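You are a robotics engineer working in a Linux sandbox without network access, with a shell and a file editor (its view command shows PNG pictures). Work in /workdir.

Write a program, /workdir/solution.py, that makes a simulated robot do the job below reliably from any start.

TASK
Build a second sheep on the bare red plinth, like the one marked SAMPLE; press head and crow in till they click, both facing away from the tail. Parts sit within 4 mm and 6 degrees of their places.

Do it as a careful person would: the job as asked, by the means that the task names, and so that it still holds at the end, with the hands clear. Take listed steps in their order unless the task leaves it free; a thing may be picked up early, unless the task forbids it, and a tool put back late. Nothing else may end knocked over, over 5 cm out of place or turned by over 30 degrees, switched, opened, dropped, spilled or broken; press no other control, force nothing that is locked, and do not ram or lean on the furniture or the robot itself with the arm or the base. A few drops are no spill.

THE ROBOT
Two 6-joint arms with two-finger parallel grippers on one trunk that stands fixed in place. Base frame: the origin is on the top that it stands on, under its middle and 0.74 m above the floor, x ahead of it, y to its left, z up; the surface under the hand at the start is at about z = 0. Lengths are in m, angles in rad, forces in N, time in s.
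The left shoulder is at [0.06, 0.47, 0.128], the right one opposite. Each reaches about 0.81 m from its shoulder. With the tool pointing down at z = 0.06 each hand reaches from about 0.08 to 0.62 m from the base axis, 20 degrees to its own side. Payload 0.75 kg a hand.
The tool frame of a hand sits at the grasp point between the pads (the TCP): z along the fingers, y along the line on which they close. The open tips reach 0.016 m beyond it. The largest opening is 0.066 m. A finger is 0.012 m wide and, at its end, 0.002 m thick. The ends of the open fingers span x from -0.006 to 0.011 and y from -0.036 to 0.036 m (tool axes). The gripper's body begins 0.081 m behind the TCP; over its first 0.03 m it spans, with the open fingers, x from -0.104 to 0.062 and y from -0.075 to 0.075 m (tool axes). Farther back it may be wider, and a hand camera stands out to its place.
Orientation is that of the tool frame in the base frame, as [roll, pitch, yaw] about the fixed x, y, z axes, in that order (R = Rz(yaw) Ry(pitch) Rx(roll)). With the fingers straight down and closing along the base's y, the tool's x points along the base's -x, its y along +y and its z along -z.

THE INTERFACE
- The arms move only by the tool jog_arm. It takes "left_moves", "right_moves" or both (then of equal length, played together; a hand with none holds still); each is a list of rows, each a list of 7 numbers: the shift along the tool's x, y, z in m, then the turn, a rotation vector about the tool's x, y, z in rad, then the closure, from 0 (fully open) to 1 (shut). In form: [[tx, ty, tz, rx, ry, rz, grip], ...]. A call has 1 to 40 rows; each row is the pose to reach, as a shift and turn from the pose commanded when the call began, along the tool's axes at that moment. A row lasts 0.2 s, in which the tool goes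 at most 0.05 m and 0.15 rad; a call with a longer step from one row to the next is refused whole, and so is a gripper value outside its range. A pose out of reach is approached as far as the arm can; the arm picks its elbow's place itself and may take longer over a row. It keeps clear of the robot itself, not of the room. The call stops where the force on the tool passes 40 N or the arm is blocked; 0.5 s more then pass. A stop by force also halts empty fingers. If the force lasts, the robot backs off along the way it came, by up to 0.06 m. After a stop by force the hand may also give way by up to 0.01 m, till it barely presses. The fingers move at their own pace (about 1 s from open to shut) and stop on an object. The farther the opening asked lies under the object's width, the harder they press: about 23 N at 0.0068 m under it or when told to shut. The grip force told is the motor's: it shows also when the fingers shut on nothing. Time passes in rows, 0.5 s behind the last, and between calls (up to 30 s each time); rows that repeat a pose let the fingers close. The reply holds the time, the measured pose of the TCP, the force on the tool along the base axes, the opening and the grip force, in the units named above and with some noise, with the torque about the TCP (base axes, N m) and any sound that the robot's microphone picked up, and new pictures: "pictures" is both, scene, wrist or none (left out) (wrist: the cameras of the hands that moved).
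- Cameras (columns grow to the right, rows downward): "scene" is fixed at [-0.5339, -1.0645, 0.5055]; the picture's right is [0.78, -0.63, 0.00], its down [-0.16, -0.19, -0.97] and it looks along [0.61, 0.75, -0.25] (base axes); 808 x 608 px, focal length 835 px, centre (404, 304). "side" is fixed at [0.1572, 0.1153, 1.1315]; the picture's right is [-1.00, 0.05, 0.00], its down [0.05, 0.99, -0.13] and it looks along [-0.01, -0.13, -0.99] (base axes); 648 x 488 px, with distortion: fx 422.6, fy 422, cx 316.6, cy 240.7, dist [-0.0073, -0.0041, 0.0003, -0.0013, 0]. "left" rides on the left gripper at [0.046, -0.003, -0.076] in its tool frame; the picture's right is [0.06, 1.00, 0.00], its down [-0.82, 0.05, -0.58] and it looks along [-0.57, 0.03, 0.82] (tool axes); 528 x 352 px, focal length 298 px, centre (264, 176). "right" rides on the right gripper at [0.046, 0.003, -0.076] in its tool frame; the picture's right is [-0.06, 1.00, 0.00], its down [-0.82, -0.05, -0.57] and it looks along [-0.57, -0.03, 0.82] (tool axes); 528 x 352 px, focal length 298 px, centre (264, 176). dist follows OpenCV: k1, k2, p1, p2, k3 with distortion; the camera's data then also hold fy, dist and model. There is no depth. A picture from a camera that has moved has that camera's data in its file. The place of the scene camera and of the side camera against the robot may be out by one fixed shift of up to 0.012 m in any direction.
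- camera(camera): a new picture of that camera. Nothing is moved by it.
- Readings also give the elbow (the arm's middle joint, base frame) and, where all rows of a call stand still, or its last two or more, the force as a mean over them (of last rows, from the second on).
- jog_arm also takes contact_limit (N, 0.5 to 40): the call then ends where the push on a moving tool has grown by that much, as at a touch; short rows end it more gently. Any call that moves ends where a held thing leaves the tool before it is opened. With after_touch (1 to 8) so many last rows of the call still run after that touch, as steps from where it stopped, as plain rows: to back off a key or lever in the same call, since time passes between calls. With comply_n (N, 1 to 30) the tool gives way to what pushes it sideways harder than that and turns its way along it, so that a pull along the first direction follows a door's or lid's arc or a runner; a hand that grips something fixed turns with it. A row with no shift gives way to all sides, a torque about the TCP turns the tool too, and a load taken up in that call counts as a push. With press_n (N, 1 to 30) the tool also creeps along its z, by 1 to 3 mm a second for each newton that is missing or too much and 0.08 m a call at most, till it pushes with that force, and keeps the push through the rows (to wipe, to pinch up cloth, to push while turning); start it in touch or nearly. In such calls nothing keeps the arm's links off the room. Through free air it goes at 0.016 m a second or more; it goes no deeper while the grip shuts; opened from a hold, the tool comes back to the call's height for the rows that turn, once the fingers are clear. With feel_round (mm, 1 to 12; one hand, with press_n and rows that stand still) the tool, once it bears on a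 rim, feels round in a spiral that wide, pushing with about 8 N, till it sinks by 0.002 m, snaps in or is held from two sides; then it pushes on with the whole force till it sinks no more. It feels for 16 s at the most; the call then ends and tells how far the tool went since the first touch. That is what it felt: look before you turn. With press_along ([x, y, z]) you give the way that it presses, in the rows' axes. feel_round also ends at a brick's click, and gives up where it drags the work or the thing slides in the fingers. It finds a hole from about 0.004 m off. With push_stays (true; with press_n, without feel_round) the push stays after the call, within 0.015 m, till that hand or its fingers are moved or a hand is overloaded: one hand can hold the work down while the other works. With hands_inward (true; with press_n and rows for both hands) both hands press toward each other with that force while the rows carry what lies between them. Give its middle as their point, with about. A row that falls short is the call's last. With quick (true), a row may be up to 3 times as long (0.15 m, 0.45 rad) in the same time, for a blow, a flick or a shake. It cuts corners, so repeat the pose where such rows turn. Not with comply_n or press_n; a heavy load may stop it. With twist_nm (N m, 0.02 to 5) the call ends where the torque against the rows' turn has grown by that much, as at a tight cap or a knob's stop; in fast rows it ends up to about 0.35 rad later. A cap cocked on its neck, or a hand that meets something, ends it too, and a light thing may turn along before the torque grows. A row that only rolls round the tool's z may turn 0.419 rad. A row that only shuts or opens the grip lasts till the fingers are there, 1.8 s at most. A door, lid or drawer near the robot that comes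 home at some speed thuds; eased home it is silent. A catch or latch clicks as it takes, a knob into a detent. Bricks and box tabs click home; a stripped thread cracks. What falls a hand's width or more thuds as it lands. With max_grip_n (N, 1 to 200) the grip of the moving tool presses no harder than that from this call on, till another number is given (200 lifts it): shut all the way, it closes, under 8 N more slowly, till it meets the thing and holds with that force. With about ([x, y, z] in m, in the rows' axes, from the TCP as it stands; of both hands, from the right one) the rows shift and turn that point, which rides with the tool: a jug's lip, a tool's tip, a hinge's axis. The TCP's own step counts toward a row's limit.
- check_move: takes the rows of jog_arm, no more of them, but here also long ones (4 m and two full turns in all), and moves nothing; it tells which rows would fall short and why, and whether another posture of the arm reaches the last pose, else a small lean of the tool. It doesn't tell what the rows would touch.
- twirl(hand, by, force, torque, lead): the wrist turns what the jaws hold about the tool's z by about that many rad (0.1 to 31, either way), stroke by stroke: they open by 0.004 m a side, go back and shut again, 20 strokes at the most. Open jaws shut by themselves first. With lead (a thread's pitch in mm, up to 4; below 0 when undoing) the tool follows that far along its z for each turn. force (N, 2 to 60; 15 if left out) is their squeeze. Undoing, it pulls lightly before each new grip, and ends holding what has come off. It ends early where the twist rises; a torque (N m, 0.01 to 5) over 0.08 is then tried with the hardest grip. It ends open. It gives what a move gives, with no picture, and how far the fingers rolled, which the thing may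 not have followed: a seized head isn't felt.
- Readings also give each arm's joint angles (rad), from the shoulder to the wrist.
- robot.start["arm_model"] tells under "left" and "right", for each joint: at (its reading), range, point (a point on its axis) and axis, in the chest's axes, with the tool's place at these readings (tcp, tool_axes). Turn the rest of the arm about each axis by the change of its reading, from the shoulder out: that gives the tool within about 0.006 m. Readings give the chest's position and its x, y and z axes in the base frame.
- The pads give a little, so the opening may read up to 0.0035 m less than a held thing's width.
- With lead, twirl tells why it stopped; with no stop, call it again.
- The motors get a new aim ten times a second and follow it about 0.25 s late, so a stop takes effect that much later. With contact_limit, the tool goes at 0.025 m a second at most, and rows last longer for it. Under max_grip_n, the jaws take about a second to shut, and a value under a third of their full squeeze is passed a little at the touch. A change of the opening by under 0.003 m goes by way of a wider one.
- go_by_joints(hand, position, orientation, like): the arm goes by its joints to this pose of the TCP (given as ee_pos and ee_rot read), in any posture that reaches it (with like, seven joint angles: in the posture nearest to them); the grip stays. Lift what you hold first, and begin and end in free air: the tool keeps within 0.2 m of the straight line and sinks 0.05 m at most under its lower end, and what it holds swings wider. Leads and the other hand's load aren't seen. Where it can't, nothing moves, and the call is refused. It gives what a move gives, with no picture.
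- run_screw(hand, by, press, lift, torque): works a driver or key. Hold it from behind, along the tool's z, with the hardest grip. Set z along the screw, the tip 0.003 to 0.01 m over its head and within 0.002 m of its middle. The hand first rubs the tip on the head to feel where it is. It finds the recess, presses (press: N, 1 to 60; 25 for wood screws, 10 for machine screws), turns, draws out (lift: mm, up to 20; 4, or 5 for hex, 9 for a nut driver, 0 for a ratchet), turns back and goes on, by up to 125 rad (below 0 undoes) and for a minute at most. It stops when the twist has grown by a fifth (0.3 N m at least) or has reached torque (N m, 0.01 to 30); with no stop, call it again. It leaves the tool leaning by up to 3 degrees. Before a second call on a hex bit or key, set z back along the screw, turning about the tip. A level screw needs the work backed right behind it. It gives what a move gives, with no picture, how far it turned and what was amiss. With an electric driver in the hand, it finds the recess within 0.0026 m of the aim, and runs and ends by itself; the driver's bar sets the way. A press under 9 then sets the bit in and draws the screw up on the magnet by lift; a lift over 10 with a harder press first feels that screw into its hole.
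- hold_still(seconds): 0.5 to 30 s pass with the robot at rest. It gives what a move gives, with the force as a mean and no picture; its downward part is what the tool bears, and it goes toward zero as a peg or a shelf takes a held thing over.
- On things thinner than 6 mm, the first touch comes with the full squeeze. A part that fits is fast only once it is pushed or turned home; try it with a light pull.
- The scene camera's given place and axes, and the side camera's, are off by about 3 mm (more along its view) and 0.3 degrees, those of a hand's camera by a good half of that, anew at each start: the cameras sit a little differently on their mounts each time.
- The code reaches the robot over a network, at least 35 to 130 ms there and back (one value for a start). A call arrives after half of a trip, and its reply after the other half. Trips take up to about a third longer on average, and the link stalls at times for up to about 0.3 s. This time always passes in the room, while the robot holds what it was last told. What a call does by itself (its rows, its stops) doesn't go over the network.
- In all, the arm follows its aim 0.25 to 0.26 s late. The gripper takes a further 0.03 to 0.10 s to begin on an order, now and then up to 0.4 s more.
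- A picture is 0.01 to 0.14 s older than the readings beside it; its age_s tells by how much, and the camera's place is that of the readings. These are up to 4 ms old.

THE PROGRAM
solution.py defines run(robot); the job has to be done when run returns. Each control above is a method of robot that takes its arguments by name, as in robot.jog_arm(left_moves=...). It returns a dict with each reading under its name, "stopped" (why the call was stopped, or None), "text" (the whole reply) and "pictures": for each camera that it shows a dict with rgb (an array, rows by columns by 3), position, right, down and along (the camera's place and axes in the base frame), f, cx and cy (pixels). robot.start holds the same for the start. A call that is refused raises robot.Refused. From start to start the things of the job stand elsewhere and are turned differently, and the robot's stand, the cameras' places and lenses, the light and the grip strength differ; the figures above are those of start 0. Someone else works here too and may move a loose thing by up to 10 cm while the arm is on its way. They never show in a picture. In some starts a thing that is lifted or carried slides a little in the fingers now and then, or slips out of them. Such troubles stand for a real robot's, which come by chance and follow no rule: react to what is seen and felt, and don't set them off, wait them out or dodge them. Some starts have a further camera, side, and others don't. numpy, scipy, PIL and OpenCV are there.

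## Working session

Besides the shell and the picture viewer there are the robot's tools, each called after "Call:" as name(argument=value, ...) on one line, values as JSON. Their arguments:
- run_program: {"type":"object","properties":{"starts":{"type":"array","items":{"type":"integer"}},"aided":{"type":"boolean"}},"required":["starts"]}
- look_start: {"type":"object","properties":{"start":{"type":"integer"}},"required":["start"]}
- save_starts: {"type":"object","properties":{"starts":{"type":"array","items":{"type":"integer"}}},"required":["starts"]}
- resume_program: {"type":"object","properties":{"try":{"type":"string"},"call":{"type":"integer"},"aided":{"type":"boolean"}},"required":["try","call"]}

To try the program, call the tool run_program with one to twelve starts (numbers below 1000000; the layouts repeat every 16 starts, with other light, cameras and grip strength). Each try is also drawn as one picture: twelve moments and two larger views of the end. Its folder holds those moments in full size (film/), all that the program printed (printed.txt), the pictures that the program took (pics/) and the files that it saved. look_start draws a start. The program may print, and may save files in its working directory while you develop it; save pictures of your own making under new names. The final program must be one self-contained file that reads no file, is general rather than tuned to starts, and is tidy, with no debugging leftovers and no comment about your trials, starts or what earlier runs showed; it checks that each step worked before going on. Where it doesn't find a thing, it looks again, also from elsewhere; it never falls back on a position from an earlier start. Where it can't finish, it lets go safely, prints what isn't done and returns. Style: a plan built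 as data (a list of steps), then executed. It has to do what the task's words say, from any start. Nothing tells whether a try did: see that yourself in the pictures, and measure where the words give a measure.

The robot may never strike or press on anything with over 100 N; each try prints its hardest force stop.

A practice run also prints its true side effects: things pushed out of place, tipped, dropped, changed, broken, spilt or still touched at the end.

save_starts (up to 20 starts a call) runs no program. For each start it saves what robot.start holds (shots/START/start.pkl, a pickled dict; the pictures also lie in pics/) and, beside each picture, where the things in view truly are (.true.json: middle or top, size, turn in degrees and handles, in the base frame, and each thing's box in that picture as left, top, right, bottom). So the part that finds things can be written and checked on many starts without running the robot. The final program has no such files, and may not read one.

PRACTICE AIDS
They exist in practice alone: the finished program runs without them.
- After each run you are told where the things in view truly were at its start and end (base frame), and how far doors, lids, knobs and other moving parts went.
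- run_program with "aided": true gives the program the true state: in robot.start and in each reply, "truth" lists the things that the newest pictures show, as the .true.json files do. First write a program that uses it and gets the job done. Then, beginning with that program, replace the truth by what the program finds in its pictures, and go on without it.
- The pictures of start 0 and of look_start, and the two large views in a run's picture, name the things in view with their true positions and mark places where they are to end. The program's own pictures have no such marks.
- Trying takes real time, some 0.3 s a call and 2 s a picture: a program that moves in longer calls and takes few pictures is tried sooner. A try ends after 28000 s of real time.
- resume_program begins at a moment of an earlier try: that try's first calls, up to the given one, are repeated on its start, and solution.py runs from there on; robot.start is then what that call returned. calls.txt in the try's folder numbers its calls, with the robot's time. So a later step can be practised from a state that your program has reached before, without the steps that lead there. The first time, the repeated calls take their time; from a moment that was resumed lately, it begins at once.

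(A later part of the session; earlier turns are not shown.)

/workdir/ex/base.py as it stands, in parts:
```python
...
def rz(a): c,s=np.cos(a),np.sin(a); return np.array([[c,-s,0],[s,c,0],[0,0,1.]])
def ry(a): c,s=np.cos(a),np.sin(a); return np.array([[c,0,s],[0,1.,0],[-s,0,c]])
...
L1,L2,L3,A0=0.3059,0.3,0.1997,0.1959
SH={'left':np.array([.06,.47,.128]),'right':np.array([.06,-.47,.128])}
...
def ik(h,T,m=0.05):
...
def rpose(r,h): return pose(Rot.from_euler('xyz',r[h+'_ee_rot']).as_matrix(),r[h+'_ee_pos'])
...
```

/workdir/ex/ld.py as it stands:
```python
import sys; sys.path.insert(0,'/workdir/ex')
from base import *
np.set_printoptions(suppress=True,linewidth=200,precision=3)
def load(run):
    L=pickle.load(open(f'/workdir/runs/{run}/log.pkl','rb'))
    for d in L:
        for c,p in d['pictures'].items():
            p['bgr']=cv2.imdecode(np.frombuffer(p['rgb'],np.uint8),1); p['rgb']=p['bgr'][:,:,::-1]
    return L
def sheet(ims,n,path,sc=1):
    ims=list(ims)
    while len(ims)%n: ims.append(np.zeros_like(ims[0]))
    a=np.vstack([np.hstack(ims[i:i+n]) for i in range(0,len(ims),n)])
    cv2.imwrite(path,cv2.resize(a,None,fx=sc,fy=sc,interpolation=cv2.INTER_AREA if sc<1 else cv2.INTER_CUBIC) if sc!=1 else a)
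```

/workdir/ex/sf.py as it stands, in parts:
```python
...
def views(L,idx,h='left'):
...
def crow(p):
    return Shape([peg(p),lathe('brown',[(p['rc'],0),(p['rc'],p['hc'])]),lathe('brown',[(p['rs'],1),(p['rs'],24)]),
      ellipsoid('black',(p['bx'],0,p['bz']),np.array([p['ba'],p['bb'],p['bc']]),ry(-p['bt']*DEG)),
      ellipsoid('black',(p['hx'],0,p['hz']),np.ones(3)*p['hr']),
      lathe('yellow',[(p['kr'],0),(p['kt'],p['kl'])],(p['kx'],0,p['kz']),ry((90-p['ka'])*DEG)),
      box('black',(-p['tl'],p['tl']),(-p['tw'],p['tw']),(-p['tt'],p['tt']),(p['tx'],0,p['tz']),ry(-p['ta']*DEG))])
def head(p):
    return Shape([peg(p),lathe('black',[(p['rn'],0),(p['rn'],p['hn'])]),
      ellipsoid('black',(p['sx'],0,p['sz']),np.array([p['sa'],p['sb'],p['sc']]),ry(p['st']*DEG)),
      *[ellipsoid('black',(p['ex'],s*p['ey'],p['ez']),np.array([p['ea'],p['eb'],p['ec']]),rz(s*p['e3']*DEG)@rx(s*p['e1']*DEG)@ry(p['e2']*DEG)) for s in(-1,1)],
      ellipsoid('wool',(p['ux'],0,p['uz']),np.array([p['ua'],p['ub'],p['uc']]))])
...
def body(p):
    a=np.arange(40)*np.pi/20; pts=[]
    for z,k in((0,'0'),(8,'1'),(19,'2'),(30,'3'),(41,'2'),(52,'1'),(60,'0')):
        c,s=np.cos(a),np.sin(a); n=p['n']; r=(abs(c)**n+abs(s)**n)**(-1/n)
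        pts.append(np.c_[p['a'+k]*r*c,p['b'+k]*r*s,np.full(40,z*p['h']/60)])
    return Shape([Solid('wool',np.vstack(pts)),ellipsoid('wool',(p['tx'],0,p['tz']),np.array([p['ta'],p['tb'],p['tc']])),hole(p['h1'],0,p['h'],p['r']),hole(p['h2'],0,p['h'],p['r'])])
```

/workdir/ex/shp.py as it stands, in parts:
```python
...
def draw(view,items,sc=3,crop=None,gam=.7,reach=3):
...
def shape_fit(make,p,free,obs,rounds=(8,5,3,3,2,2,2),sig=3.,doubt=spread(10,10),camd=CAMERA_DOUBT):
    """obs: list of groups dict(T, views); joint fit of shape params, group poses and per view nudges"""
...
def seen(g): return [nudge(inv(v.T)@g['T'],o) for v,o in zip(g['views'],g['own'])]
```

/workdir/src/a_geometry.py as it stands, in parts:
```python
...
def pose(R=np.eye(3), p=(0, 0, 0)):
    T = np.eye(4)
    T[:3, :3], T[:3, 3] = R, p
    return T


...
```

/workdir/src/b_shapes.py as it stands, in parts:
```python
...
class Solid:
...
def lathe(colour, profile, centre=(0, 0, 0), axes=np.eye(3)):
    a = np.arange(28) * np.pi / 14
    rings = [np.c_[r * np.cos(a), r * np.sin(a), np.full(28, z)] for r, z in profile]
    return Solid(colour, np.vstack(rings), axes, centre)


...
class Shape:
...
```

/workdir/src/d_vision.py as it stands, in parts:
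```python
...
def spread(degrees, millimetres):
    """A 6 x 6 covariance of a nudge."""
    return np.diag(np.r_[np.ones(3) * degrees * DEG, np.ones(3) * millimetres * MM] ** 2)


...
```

View /workdir/v/a.png

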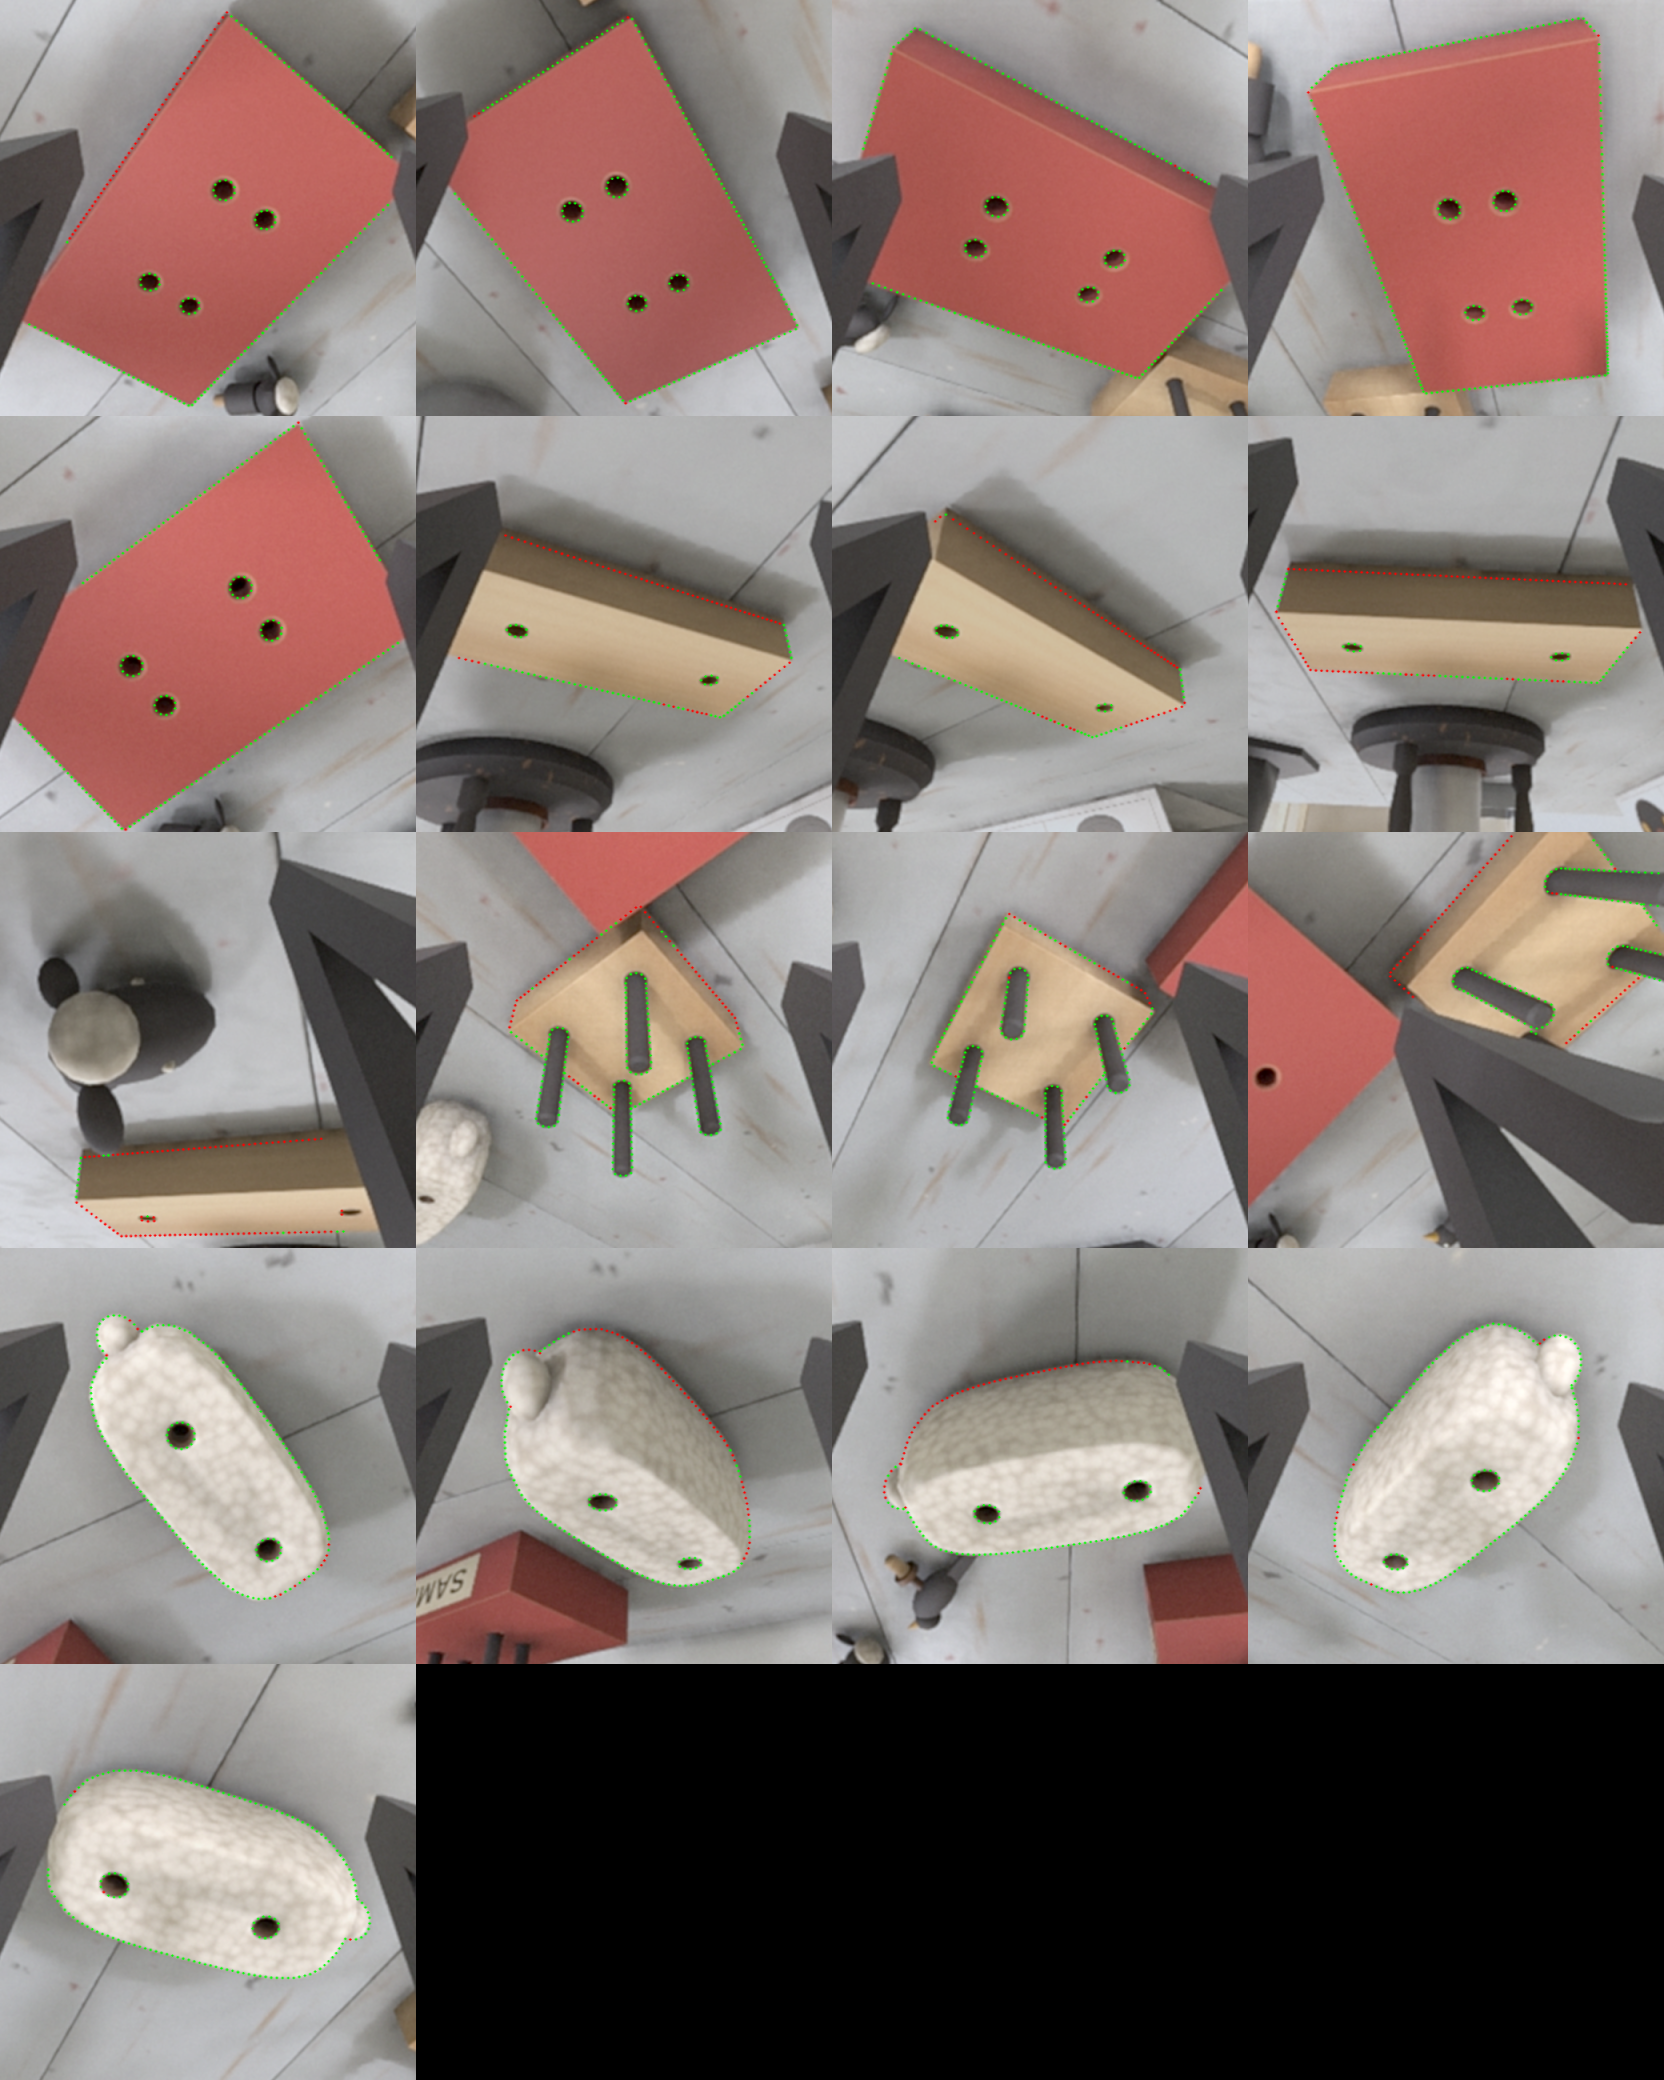

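```bash
cd /workdir; cat >> ex/sf.py <<'E'
CP=dict(rp=4,lp=14,ch=1.2,rc=8,hc=4,rs=3,bx=-2,bz=26,ba=22.9,bb=9,bc=11.5,bt=21.7,hx=16,hz=39.8,hr=8.45,kr=3.3,kt=.1,kl=12,kx=24,kz=40,ka=0,tl=14.7,tw=2.9,tt=4,tx=-30.5,tz=17.5,ta=22.9)
HP=dict(rp=4,lp=14,ch=1.2,rn=10.9,hn=22,sx=12,sz=28,sa=24.8,sb=12.8,sc=14,st=17.5,ex=-4,ey=18,ez=33,ea=5.4,eb=9.8,ec=2.4,e1=-25.5,e2=0,e3=0,ux=0,uz=42,ua=11,ub=11,uc=6)
BP=dict(n=3.42,a0=52.6,b0=23.8,a1=58.3,b1=26.9,a2=60.8,b2=28.2,a3=61.3,b3=28.5,h=60,tx=-63.6,tz=33.7,ta=9.3,tb=7.9,tc=13,h1=33.2,h2=-23.9,r=4.9)
def moved(sh,x,z): return [Solid(s.colour,s.points*1e3,centre=(x,0,z)) for s in sh.solids if s.colour not in('hole','wood')]
def sample(p):
    return Shape([box('red',(-90,90),(-55,55),(0,40)),*[lathe('black',[(4.9,40),(4.9,95)],(x*31,y*12.5,0)) for x in(-1,1) for y in(-1,1)],*moved(body(BP),p['bx'],p['bz']),*moved(head(HP),p['hx'],p['hz']),*moved(crow(CP),p['cx'],p['cz'])])
E
cat > ex/t.py <<'E'
from sf import *
L=load('006_start11'); vs=views(L,(31,32,33,34))
p=dict(bx=0,bz=86,hx=33,hz=146,cx=-24,cz=146)
g=dict(T=pose(rz(np.radians(101+180)),[.592,.062,-.006]),views=vs,doubt=spread(3,10)); p=shape_fit(sample,p,list(p),[g],rounds=(16,12,10,8,6,5,4,3,3,2,2,2),sig=5,camd=spread(.3,2))
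print(g['T'])
sheet([draw(v,[(sample(p),T)],2,340) for v,T in zip(vs,seen(g))],2,'v/a.png')
E
python ex/t.py
cat > ex/fr1.py <<'E'
from ld import *
import importlib
def frames(h,q):
    R1=rz(q[0]); e=SH[h]+R1@ry(q[1]+A0)@[0,0,L1]; R2=R1@ry(q[1]+q[2]); w=e+R2[:,2]*L2; R3=R2@rz(q[3]); R=R3@ry(q[4])@rz(q[5])
    return np.array([[0,0,1],R1[:,1],R1[:,1],R2[:,2],R3[:,1],R[:,2]]),np.array([SH[h],SH[h],e,w,w,w]),pose(R,w+R[:,2]*L3)
def grav(h,q):
    A,P,T=frames(h,q); e,w=P[2],P[3]
    ms=[(.8,(P[1]+e)/2,1),(.35,e+(w-e)*.35,2),(.42,e+(w-e)*.85,3),(.1,w+T[:3,2]*.05,4),(.65,(T@[-.008,0,-.1,1])[:3],5)]
    return np.array([sum(m*np.cross(c-P[j],[0,0,-9.81])@A[j] for m,c,k in ms if k>=j) for j in range(6)])
L=load('006_start11')
for h in('left','right'):
    D=[d for d in L if d['tag']=='fr_'+h]
    C=np.array([ik(h,d['cmd'][h],-1) for d in D]); Q=np.array([ik(h,rpose(d,h),-1) for d in D]); G=np.array([grav(h,q) for q in Q])
    dC=np.degrees(np.diff(C,axis=0)); dQ=np.degrees(np.diff(Q,axis=0)); E=np.degrees(Q-C)[1:]; G=G[1:]
    for j in range(6):
        for s in(1,-1):
            for nm,k in(('big',(s*dC[:,j]>4)),('small',(s*dQ[:,j]>.1)&(s*dC[:,j]>0)&(s*dC[:,j]<4))):
                if k.sum()<3: continue
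                A=np.c_[np.ones(k.sum()),G[k,j]]; c=np.linalg.lstsq(A,E[k,j],rcond=1e-3)[0]
                print(h,j,s,nm,k.sum(),c.round(3),'sd',(E[k,j]-A@c).std().round(3),'raw',E[k,j].mean().round(2),E[k,j].std().round(2),'g',G[k,j].min().round(2),G[k,j].max().round(2))
E
python ex/fr1.py
```

```text
support [0.35 0.46 0.54 0.34]
bx=0.19(0.20), bz=86.04(0.22), hx=32.64(0.38), hz=146.00(0.57), cx=-17.51(0.40), cz=146.84(0.31)
[[ 0.195  0.981  0.002  0.593]
 [-0.981  0.195 -0.004  0.066]
 [-0.005 -0.001  1.    -0.008]
 [ 0.     0.     0.     1.   ]]
left 0 1 big 11 [-0.195  0.   ] sd 0.066 raw -0.2 0.07 g 0.0 0.0
left 0 1 small 18 [-0.126  0.   ] sd 0.091 raw -0.13 0.09 g 0.0 0.0
left 0 -1 big 10 [0.233 0.   ] sd 0.111 raw 0.23 0.11 g 0.0 0.0
left 0 -1 small 29 [0.175 0.   ] sd 0.09 raw 0.18 0.09 g 0.0 0.0
left 1 1 big 9 [-0.21   0.012] sd 0.237 raw -0.13 0.24 g 4.65 7.7
left 1 1 small 20 [-0.365  0.061] sd 0.181 raw 0.04 0.19 g 4.77 8.02
left 1 -1 big 10 [1.422 0.142] sd 0.094 raw 2.25 0.13 g 4.76 7.21
left 1 -1 small 14 [ 2.436 -0.034] sd 0.301 raw 2.23 0.3 g 4.53 7.19
left 2 1 big 10 [ 0.807 -0.233] sd 0.105 raw -0.04 0.11 g 3.38 3.86
left 2 1 small 29 [-0.255  0.054] sd 0.2 raw -0.06 0.2 g 3.39 3.86
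left 2 -1 big 12 [ 3.683 -0.656] sd 0.387 raw 1.32 0.4 g 3.4 3.85
left 2 -1 small 13 [ 2.188 -0.308] sd 0.314 raw 1.1 0.32 g 3.39 3.87
left 3 1 big 11 [-0.336  0.079] sd 0.18 raw -0.35 0.18 g -0.26 -0.03
left 3 1 small 21 [-0.22   0.677] sd 0.158 raw -0.26 0.18 g -0.25 0.14
left 3 -1 big 8 [0.297 0.168] sd 0.108 raw 0.3 0.11 g -0.15 0.14
left 3 -1 small 32 [0.206 1.08 ] sd 0.135 raw 0.19 0.17 g -0.25 0.16
left 4 1 big 10 [-0.579  0.139] sd 0.296 raw -0.59 0.3 g -0.23 0.21
left 4 1 small 24 [-0.333  0.601] sd 0.161 raw -0.32 0.18 g -0.23 0.26
left 4 -1 big 11 [0.121 0.649] sd 0.149 raw 0.18 0.18 g -0.17 0.27
left 4 -1 small 24 [0.143 0.262] sd 0.123 raw 0.15 0.13 g -0.2 0.27
left 5 1 big 11 [ -0.278 -17.298] sd 0.176 raw -0.29 0.21 g -0.01 0.01
left 5 1 small 21 [-0.063  1.261] sd 0.172 raw -0.06 0.17 g -0.01 0.02
left 5 -1 big 11 [ 0.269 10.147] sd 0.132 raw 0.33 0.15 g -0.01 0.01
left 5 -1 small 26 [0.318 6.689] sd 0.142 raw 0.33 0.15 g -0.01 0.01
right 0 1 big 8 [-0.355  0.   ] sd 0.144 raw -0.35 0.14 g 0.0 0.0
right 0 1 small 21 [-0.175  0.   ] sd 0.112 raw -0.17 0.11 g 0.0 0.0
right 0 -1 big 13 [0.196 0.   ] sd 0.119 raw 0.2 0.12 g 0.0 0.0
right 0 -1 small 24 [0.159 0.   ] sd 0.092 raw 0.16 0.09 g 0.0 0.0
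right 1 1 big 9 [ 0.284 -0.048] sd 0.119 raw 0.0 0.12 g 5.04 6.77
right 1 1 small 21 [-0.534  0.101] sd 0.134 raw 0.03 0.15 g 4.5 6.8
right 1 -1 big 8 [0.36  0.283] sd 0.095 raw 1.85 0.17 g 4.51 5.83
right 1 -1 small 21 [0.284 0.305] sd 0.331 raw 1.8 0.38 g 4.14 6.61
right 2 1 big 11 [-0.12   0.008] sd 0.181 raw -0.09 0.18 g 3.44 3.94
right 2 1 small 18 [ 1.568 -0.441] sd 0.224 raw -0.02 0.23 g 3.42 3.93
right 2 -1 big 9 [ 1.405 -0.055] sd 0.294 raw 1.21 0.29 g 3.37 3.72
right 2 -1 small 28 [0.553 0.12 ] sd 0.254 raw 0.99 0.25 g 3.33 3.94
right 3 1 big 12 [-0.279  0.618] sd 0.183 raw -0.27 0.21 g -0.24 0.22
right 3 1 small 23 [-0.188  0.648] sd 0.134 raw -0.14 0.18 g -0.25 0.32
right 3 -1 big 11 [0.253 1.195] sd 0.185 raw 0.51 0.24 g -0.11 0.33
right 3 -1 small 24 [0.157 0.332] sd 0.123 raw 0.21 0.13 g -0.25 0.34
right 4 1 big 11 [-0.417  0.051] sd 0.159 raw -0.42 0.16 g -0.13 0.2
right 4 1 small 29 [-0.326  0.273] sd 0.221 raw -0.3 0.22 g -0.13 0.32
right 4 -1 big 9 [0.222 0.217] sd 0.141 raw 0.26 0.14 g 0.09 0.34
right 4 -1 small 21 [0.097 0.595] sd 0.209 raw 0.18 0.22 g -0.12 0.34
right 5 1 big 13 [-0.335  2.228] sd 0.14 raw -0.34 0.14 g -0.02 0.01
right 5 1 small 28 [-0.211 -0.358] sd 0.162 raw -0.21 0.16 g -0.02 0.02
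right 5 -1 big 10 [  0.392 -14.482] sd 0.069 raw 0.33 0.15 g -0.01 0.01
right 5 -1 small 20 [ 0.221 -0.388] sd 0.082 raw 0.22 0.08 g -0.01 0.02
```

View /workdir/v/a.png

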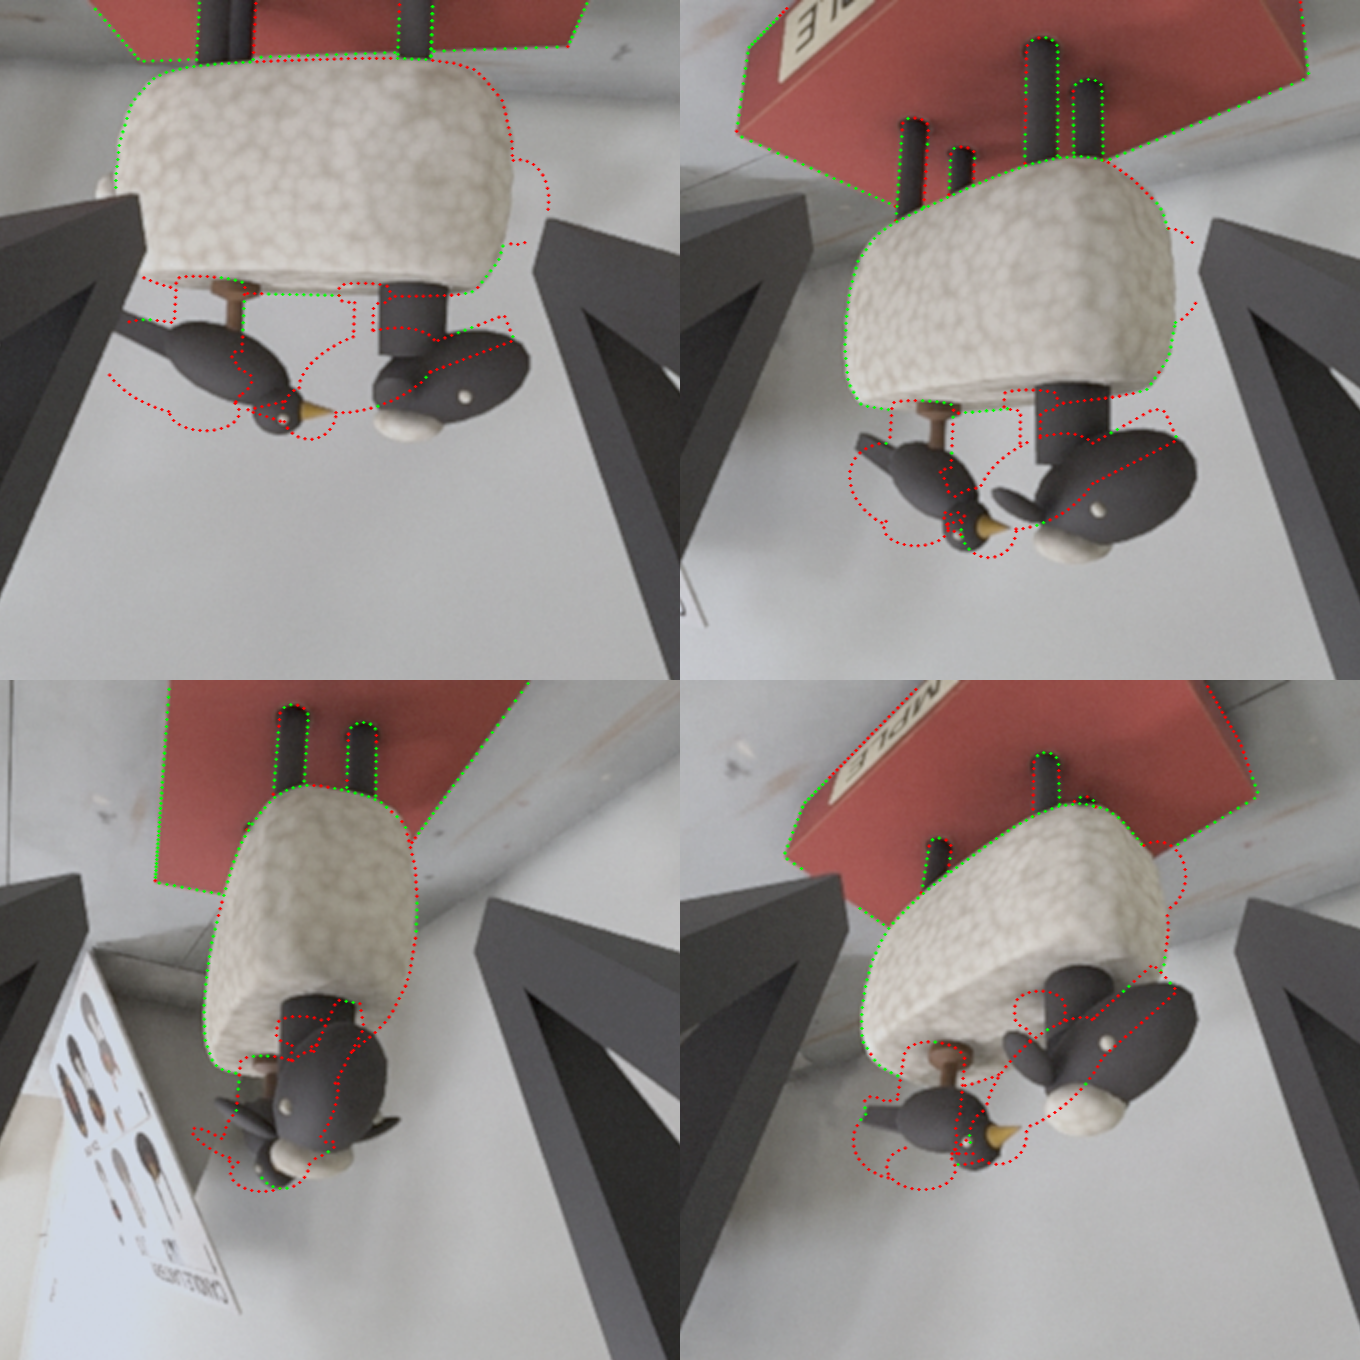

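```bash
cd /workdir; sed -i 's/101+180/101/' ex/t.py; python ex/t.py; cat > ex/t2.py <<'E'
import pickle,json,glob,numpy as np
for s in range(16):
    T={}
    for f in glob.glob(f'shots/{s}/pics/*.true.json'):
        for t in json.load(open(f))['things']: T[t['name']]=t
    g=lambda n:(f"{T[n]['centre'][0]:.3f},{T[n]['centre'][1]:.3f} y{T[n]['yaw']:.0f}"+(f" t{T[n]['tilt']} z{T[n]['centre'][2]}" if n[-4:] in('head','crow') else '')) if n in T else '-'
    print(s,'| P',g('red drilled plinth'),'| B',g('woolly sheep body'),'| H',g('black sheep head'),'| C',g('wooden crow'),'| S',g('finished sample sheep'),'| L',g('black candle lantern')[:12])
E
python ex/t2.py
```

```text
support [0.7  0.76 0.72 0.68]
bx=-0.26(0.17), bz=85.60(0.19), hx=32.73(0.20), hz=146.11(0.23), cx=-24.42(0.23), cz=145.94(0.21)
[[-0.195 -0.981  0.007  0.593]
 [ 0.981 -0.195 -0.006  0.066]
 [ 0.007  0.006  1.    -0.008]
 [ 0.     0.     0.     1.   ]]
0 | P 0.322,0.173 y179 | B 0.400,0.369 y-97 | H 0.103,-0.097 y-7 t67 z0.012 | C 0.149,0.069 y65 t88 z0.009 | S - | L 0.255,-0.250
1 | P 0.181,0.054 y76 | B 0.258,0.397 y32 | H 0.244,-0.068 y135 t132 z0.021 | C 0.307,-0.193 y-57 t87 z0.008 | S - | L 0.255,-0.350
2 | P 0.370,0.083 y-177 | B 0.502,0.234 y-42 | H 0.210,0.058 y-26 t67 z0.012 | C 0.449,-0.064 y-97 t88 z0.009 | S - | L 0.305,-0.350
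3 | P 0.398,0.064 y-44 | B 0.398,0.270 y107 | H 0.210,0.097 y33 t67 z0.012 | C 0.412,-0.205 y135 t88 z0.009 | S - | L 0.305,-0.350
4 | P 0.281,0.072 y-79 | B 0.420,0.217 y-105 | H 0.378,0.032 y-115 t67 z0.012 | C 0.381,-0.259 y38 t88 z0.008 | S 0.578,0.086 y-116 | L 0.305,-0.350
5 | P 0.278,0.092 y-3 | B 0.491,0.296 y-79 | H 0.170,-0.159 y1 t67 z0.012 | C 0.162,0.019 y-14 t88 z0.009 | S 0.529,0.025 y-73 | L 0.305,-0.350
6 | P 0.403,0.052 y53 | B 0.312,0.334 y-163 | H 0.167,-0.036 y-3 t67 z0.012 | C 0.422,-0.151 y-3 t88 z0.009 | S 0.577,0.083 y-92 | L 0.305,-0.350
7 | P 0.386,0.063 y101 | B 0.233,0.144 y90 | H 0.197,-0.073 y120 t67 z0.012 | C 0.466,-0.070 y167 t88 z0.009 | S 0.546,0.095 y-87 | L 0.305,-0.300
8 | P 0.274,0.186 y97 | B 0.366,0.407 y75 | H 0.103,0.049 y-46 t67 z0.012 | C 0.281,-0.077 y108 t79 z0.014 | S - | L 0.255,-0.250
9 | P 0.227,0.066 y176 | B 0.435,0.203 y-60 | H 0.204,0.249 y144 t67 z0.012 | C 0.212,-0.077 y63 t87 z0.008 | S - | L 0.305,-0.300
10 | P 0.154,0.084 y0 | B 0.442,0.113 y-87 | H 0.427,-0.090 y96 t115 z0.018 | C 0.286,0.072 y85 t88 z0.009 | S - | L 0.305,-0.300
11 | P 0.189,0.092 y90 | B 0.460,0.243 y-169 | H 0.297,0.009 y165 t67 z0.012 | C 0.392,0.127 y33 t87 z0.008 | S 0.592,0.058 y-79 | L 0.305,-0.350
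12 | P 0.413,0.286 y180 | B 0.339,0.023 y-71 | H 0.312,-0.143 y-108 t0 z0.041 | C 0.172,0.134 y94 t87 z0.008 | S - | L 0.305,-0.350
13 | P 0.356,0.107 y-172 | B 0.551,0.191 y148 | H 0.186,-0.207 y-64 t67 z0.012 | C 0.399,-0.141 y0 t88 z0.009 | S 0.559,0.005 y-92 | L 0.305,-0.350
14 | P 0.133,0.256 y82 | B 0.423,0.208 y54 | H 0.186,0.037 y45 t67 z0.012 | C 0.303,-0.109 y-18 t88 z0.009 | S - | L 0.305,-0.250
15 | P 0.375,0.105 y25 | B 0.467,0.279 y-173 | H 0.155,0.189 y-167 t67 z0.012 | C 0.187,-0.166 y70 t88 z0.009 | S - | L 0.305,-0.350
```

View /workdir/v/a.png

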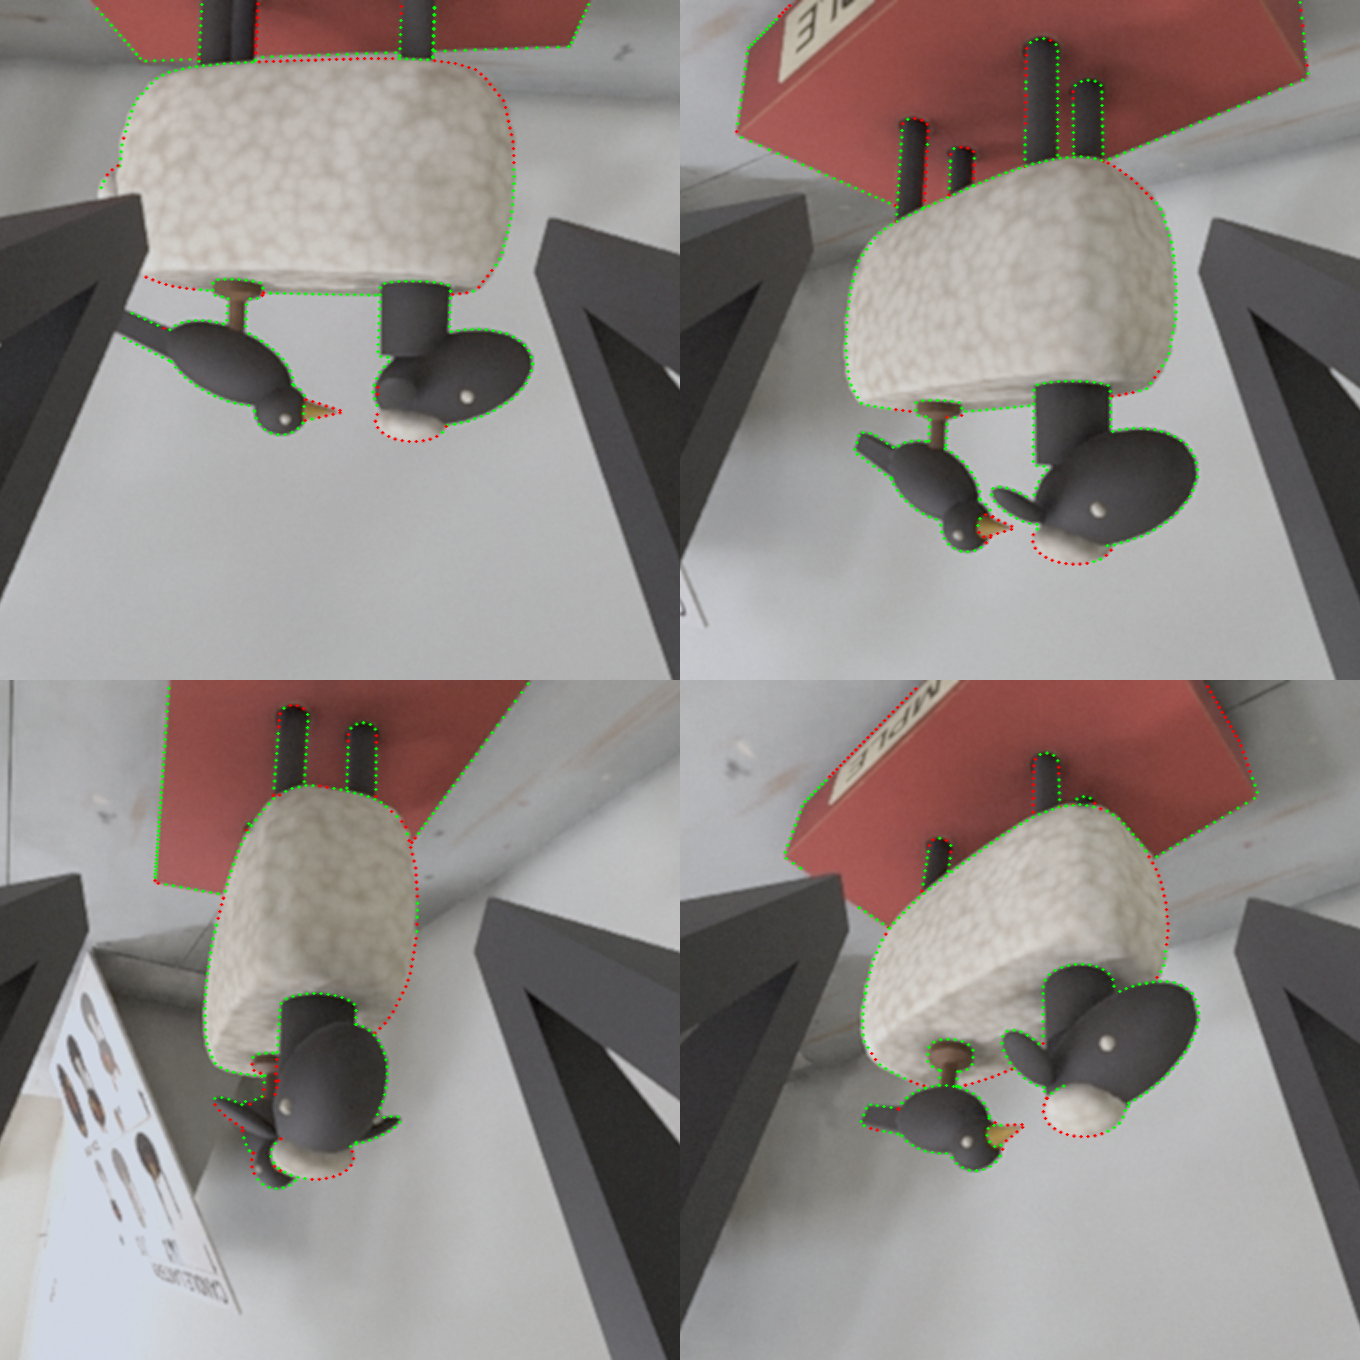

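```bash
cd /workdir
cat > ex/t.py <<'E'
from sf import *
L=load('006_start11'); vs=views(L,(23,28))
for v,u in zip(vs,((203,340),(260,340))):
    r=v.ray(np.array(u,float)); print('corner',v.T[:3,3]-r*v.T[2,3]/r[2])
ims=[]
for s in range(16):
    d=pickle.load(open(f'shots/{s}/start.pkl','rb'))
    print(s,np.round(d['left_ee_pos'],2),np.round(d['left_ee_rot'],1),np.round(d['right_ee_pos'],2),np.round(d['right_ee_rot'],1),d['pictures']['scene']['position'],d['pictures']['side']['position'])
    if s in(0,4,8,11): ims+= [d['pictures']['scene']['rgb'][:,:,::-1],cv2.resize(d['pictures']['side']['rgb'][:,:,::-1],(808,608))]
sheet(ims[:4],2,'v/a.png')
print(d['left_ee_pos'],d['left_ee_rot'],d['left_joint angles'],list(d))
E
python ex/t.py
```

```text
corner [0.707 0.575 0.   ]
corner [0.713 0.565 0.   ]
0 [0.3  0.38 0.29] [ 3.1 -0.   3.1] [ 0.4  -0.47  0.2 ] [-3.1 -0.  -3.1] [-0.534 -1.065  0.505] [0.157 0.115 1.131]
1 [0.37 0.47 0.28] [ 3.1 -0.   3.1] [ 0.5  -0.47  0.13] [-3.1 -0.  -3.1] [-0.543 -0.613  0.353] [-0.121  0.146  1.106]
2 [0.36 0.45 0.28] [ 3.1 -0.  -3.1] [ 0.4  -0.47  0.2 ] [-3.1 -0.  -3.1] [-0.868 -1.731  0.847] [-0.128  0.26   1.362]
3 [0.29 0.39 0.26] [ 3.1 -0.  -3.1] [ 0.4  -0.47  0.2 ] [-3.1 -0.  -3.1] [-0.462 -0.501  0.464] [-0.097 -0.094  1.379]
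4 [0.29 0.33 0.35] [ 3.1 -0.   3.1] [ 0.29 -0.    0.22] [-3.1 -0.  -3.1] [-0.409 -0.425  0.325] [0.331 0.13  1.042]
5 [0.33 0.4  0.26] [ 3.1 -0.  -3.1] [ 0.29 -0.02  0.22] [-3.1 -0.  -3.1] [ 0.271 -0.733  0.445] [-0.025 -0.086  1.002]
6 [0.32 0.34 0.3 ] [ 3.1 -0.   3.1] [ 0.29 -0.02  0.22] [-3.1 -0.  -3.1] [-0.276 -0.531  0.483] [-0.113  0.181  0.97 ]
7 [0.35 0.3  0.3 ] [ 3.1 -0.  -3.1] [ 0.35 -0.04  0.22] [-3.1 -0.  -3.1] [-0.338 -0.497  0.366] [0.05  0.326 0.979]
8 [0.34 0.47 0.26] [ 3.1 -0.   3.1] [ 0.4  -0.47  0.2 ] [ 3.1 -0.  -3.1] [-0.335 -0.719  0.58 ] [-0.097  0.061  1.116]
9 [0.31 0.36 0.33] [ 3.1 -0.   3.1] [ 0.4  -0.47  0.2 ] [ 3.1 -0.  -3.1] [-0.252 -0.734  0.487] [ 0.064 -0.036  1.06 ]
10 [0.3  0.33 0.33] [ 3.1 -0.  -3.1] [ 0.4  -0.47  0.2 ] [-3.1 -0.   3.1] [-0.384  0.496  0.533] [-0.109  0.07   1.005]
11 [0.27 0.32 0.35] [ 3.1 -0.   3.1] [ 0.29 -0.01  0.22] [-3.1 -0.  -3.1] [-0.181 -0.51   0.447] [-0.058  0.243  0.928]
12 [0.28 0.38 0.28] [-3.1 -0.  -3.1] [ 0.4  -0.47  0.2 ] [-3.1 -0.   3.1] [-0.413 -1.363  0.834] [-0.022 -0.066  1.008]
13 [0.32 0.27 0.26] [ 3.1 -0.   3.1] [ 0.29 -0.05  0.25] [-3.1 -0.  -3.1] [-0.292 -0.558  0.314] [ 0.165 -0.114  1.354]
14 [0.35 0.39 0.26] [ 3.1 -0.  -3.1] [ 0.4  -0.47  0.2 ] [-3.1 -0.   3.1] [-0.389 -0.674  0.532] [-0.053 -0.03   1.087]
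15 [0.32 0.38 0.32] [ 3.1 -0.   3.1] [ 0.4  -0.47  0.2 ] [ 3.1 -0.   3.1] [-0.425 -0.551  0.505] [0.047 0.037 1.062]
[0.3232, 0.3754, 0.3184] [3.136, -0.009, 3.142] [0.346, -0.216, 0.0, 1.503, -0.002, 1.868, 0.346] ['stopped', 'text', 'time', 'left_ee_pos', 'left_ee_rot', 'left_contact_force', 'left_torque', 'left_finger_gap', 'left_finger_force', 'left_joint angles', 'left_elbow', 'right_ee_pos', 'right_ee_rot', 'right_contact_force', 'right_torque', 'right_finger_gap', 'right_finger_force', 'right_joint angles', 'right_elbow', 'chest position', 'chest axes', 'pictures', 'arm_model']
```

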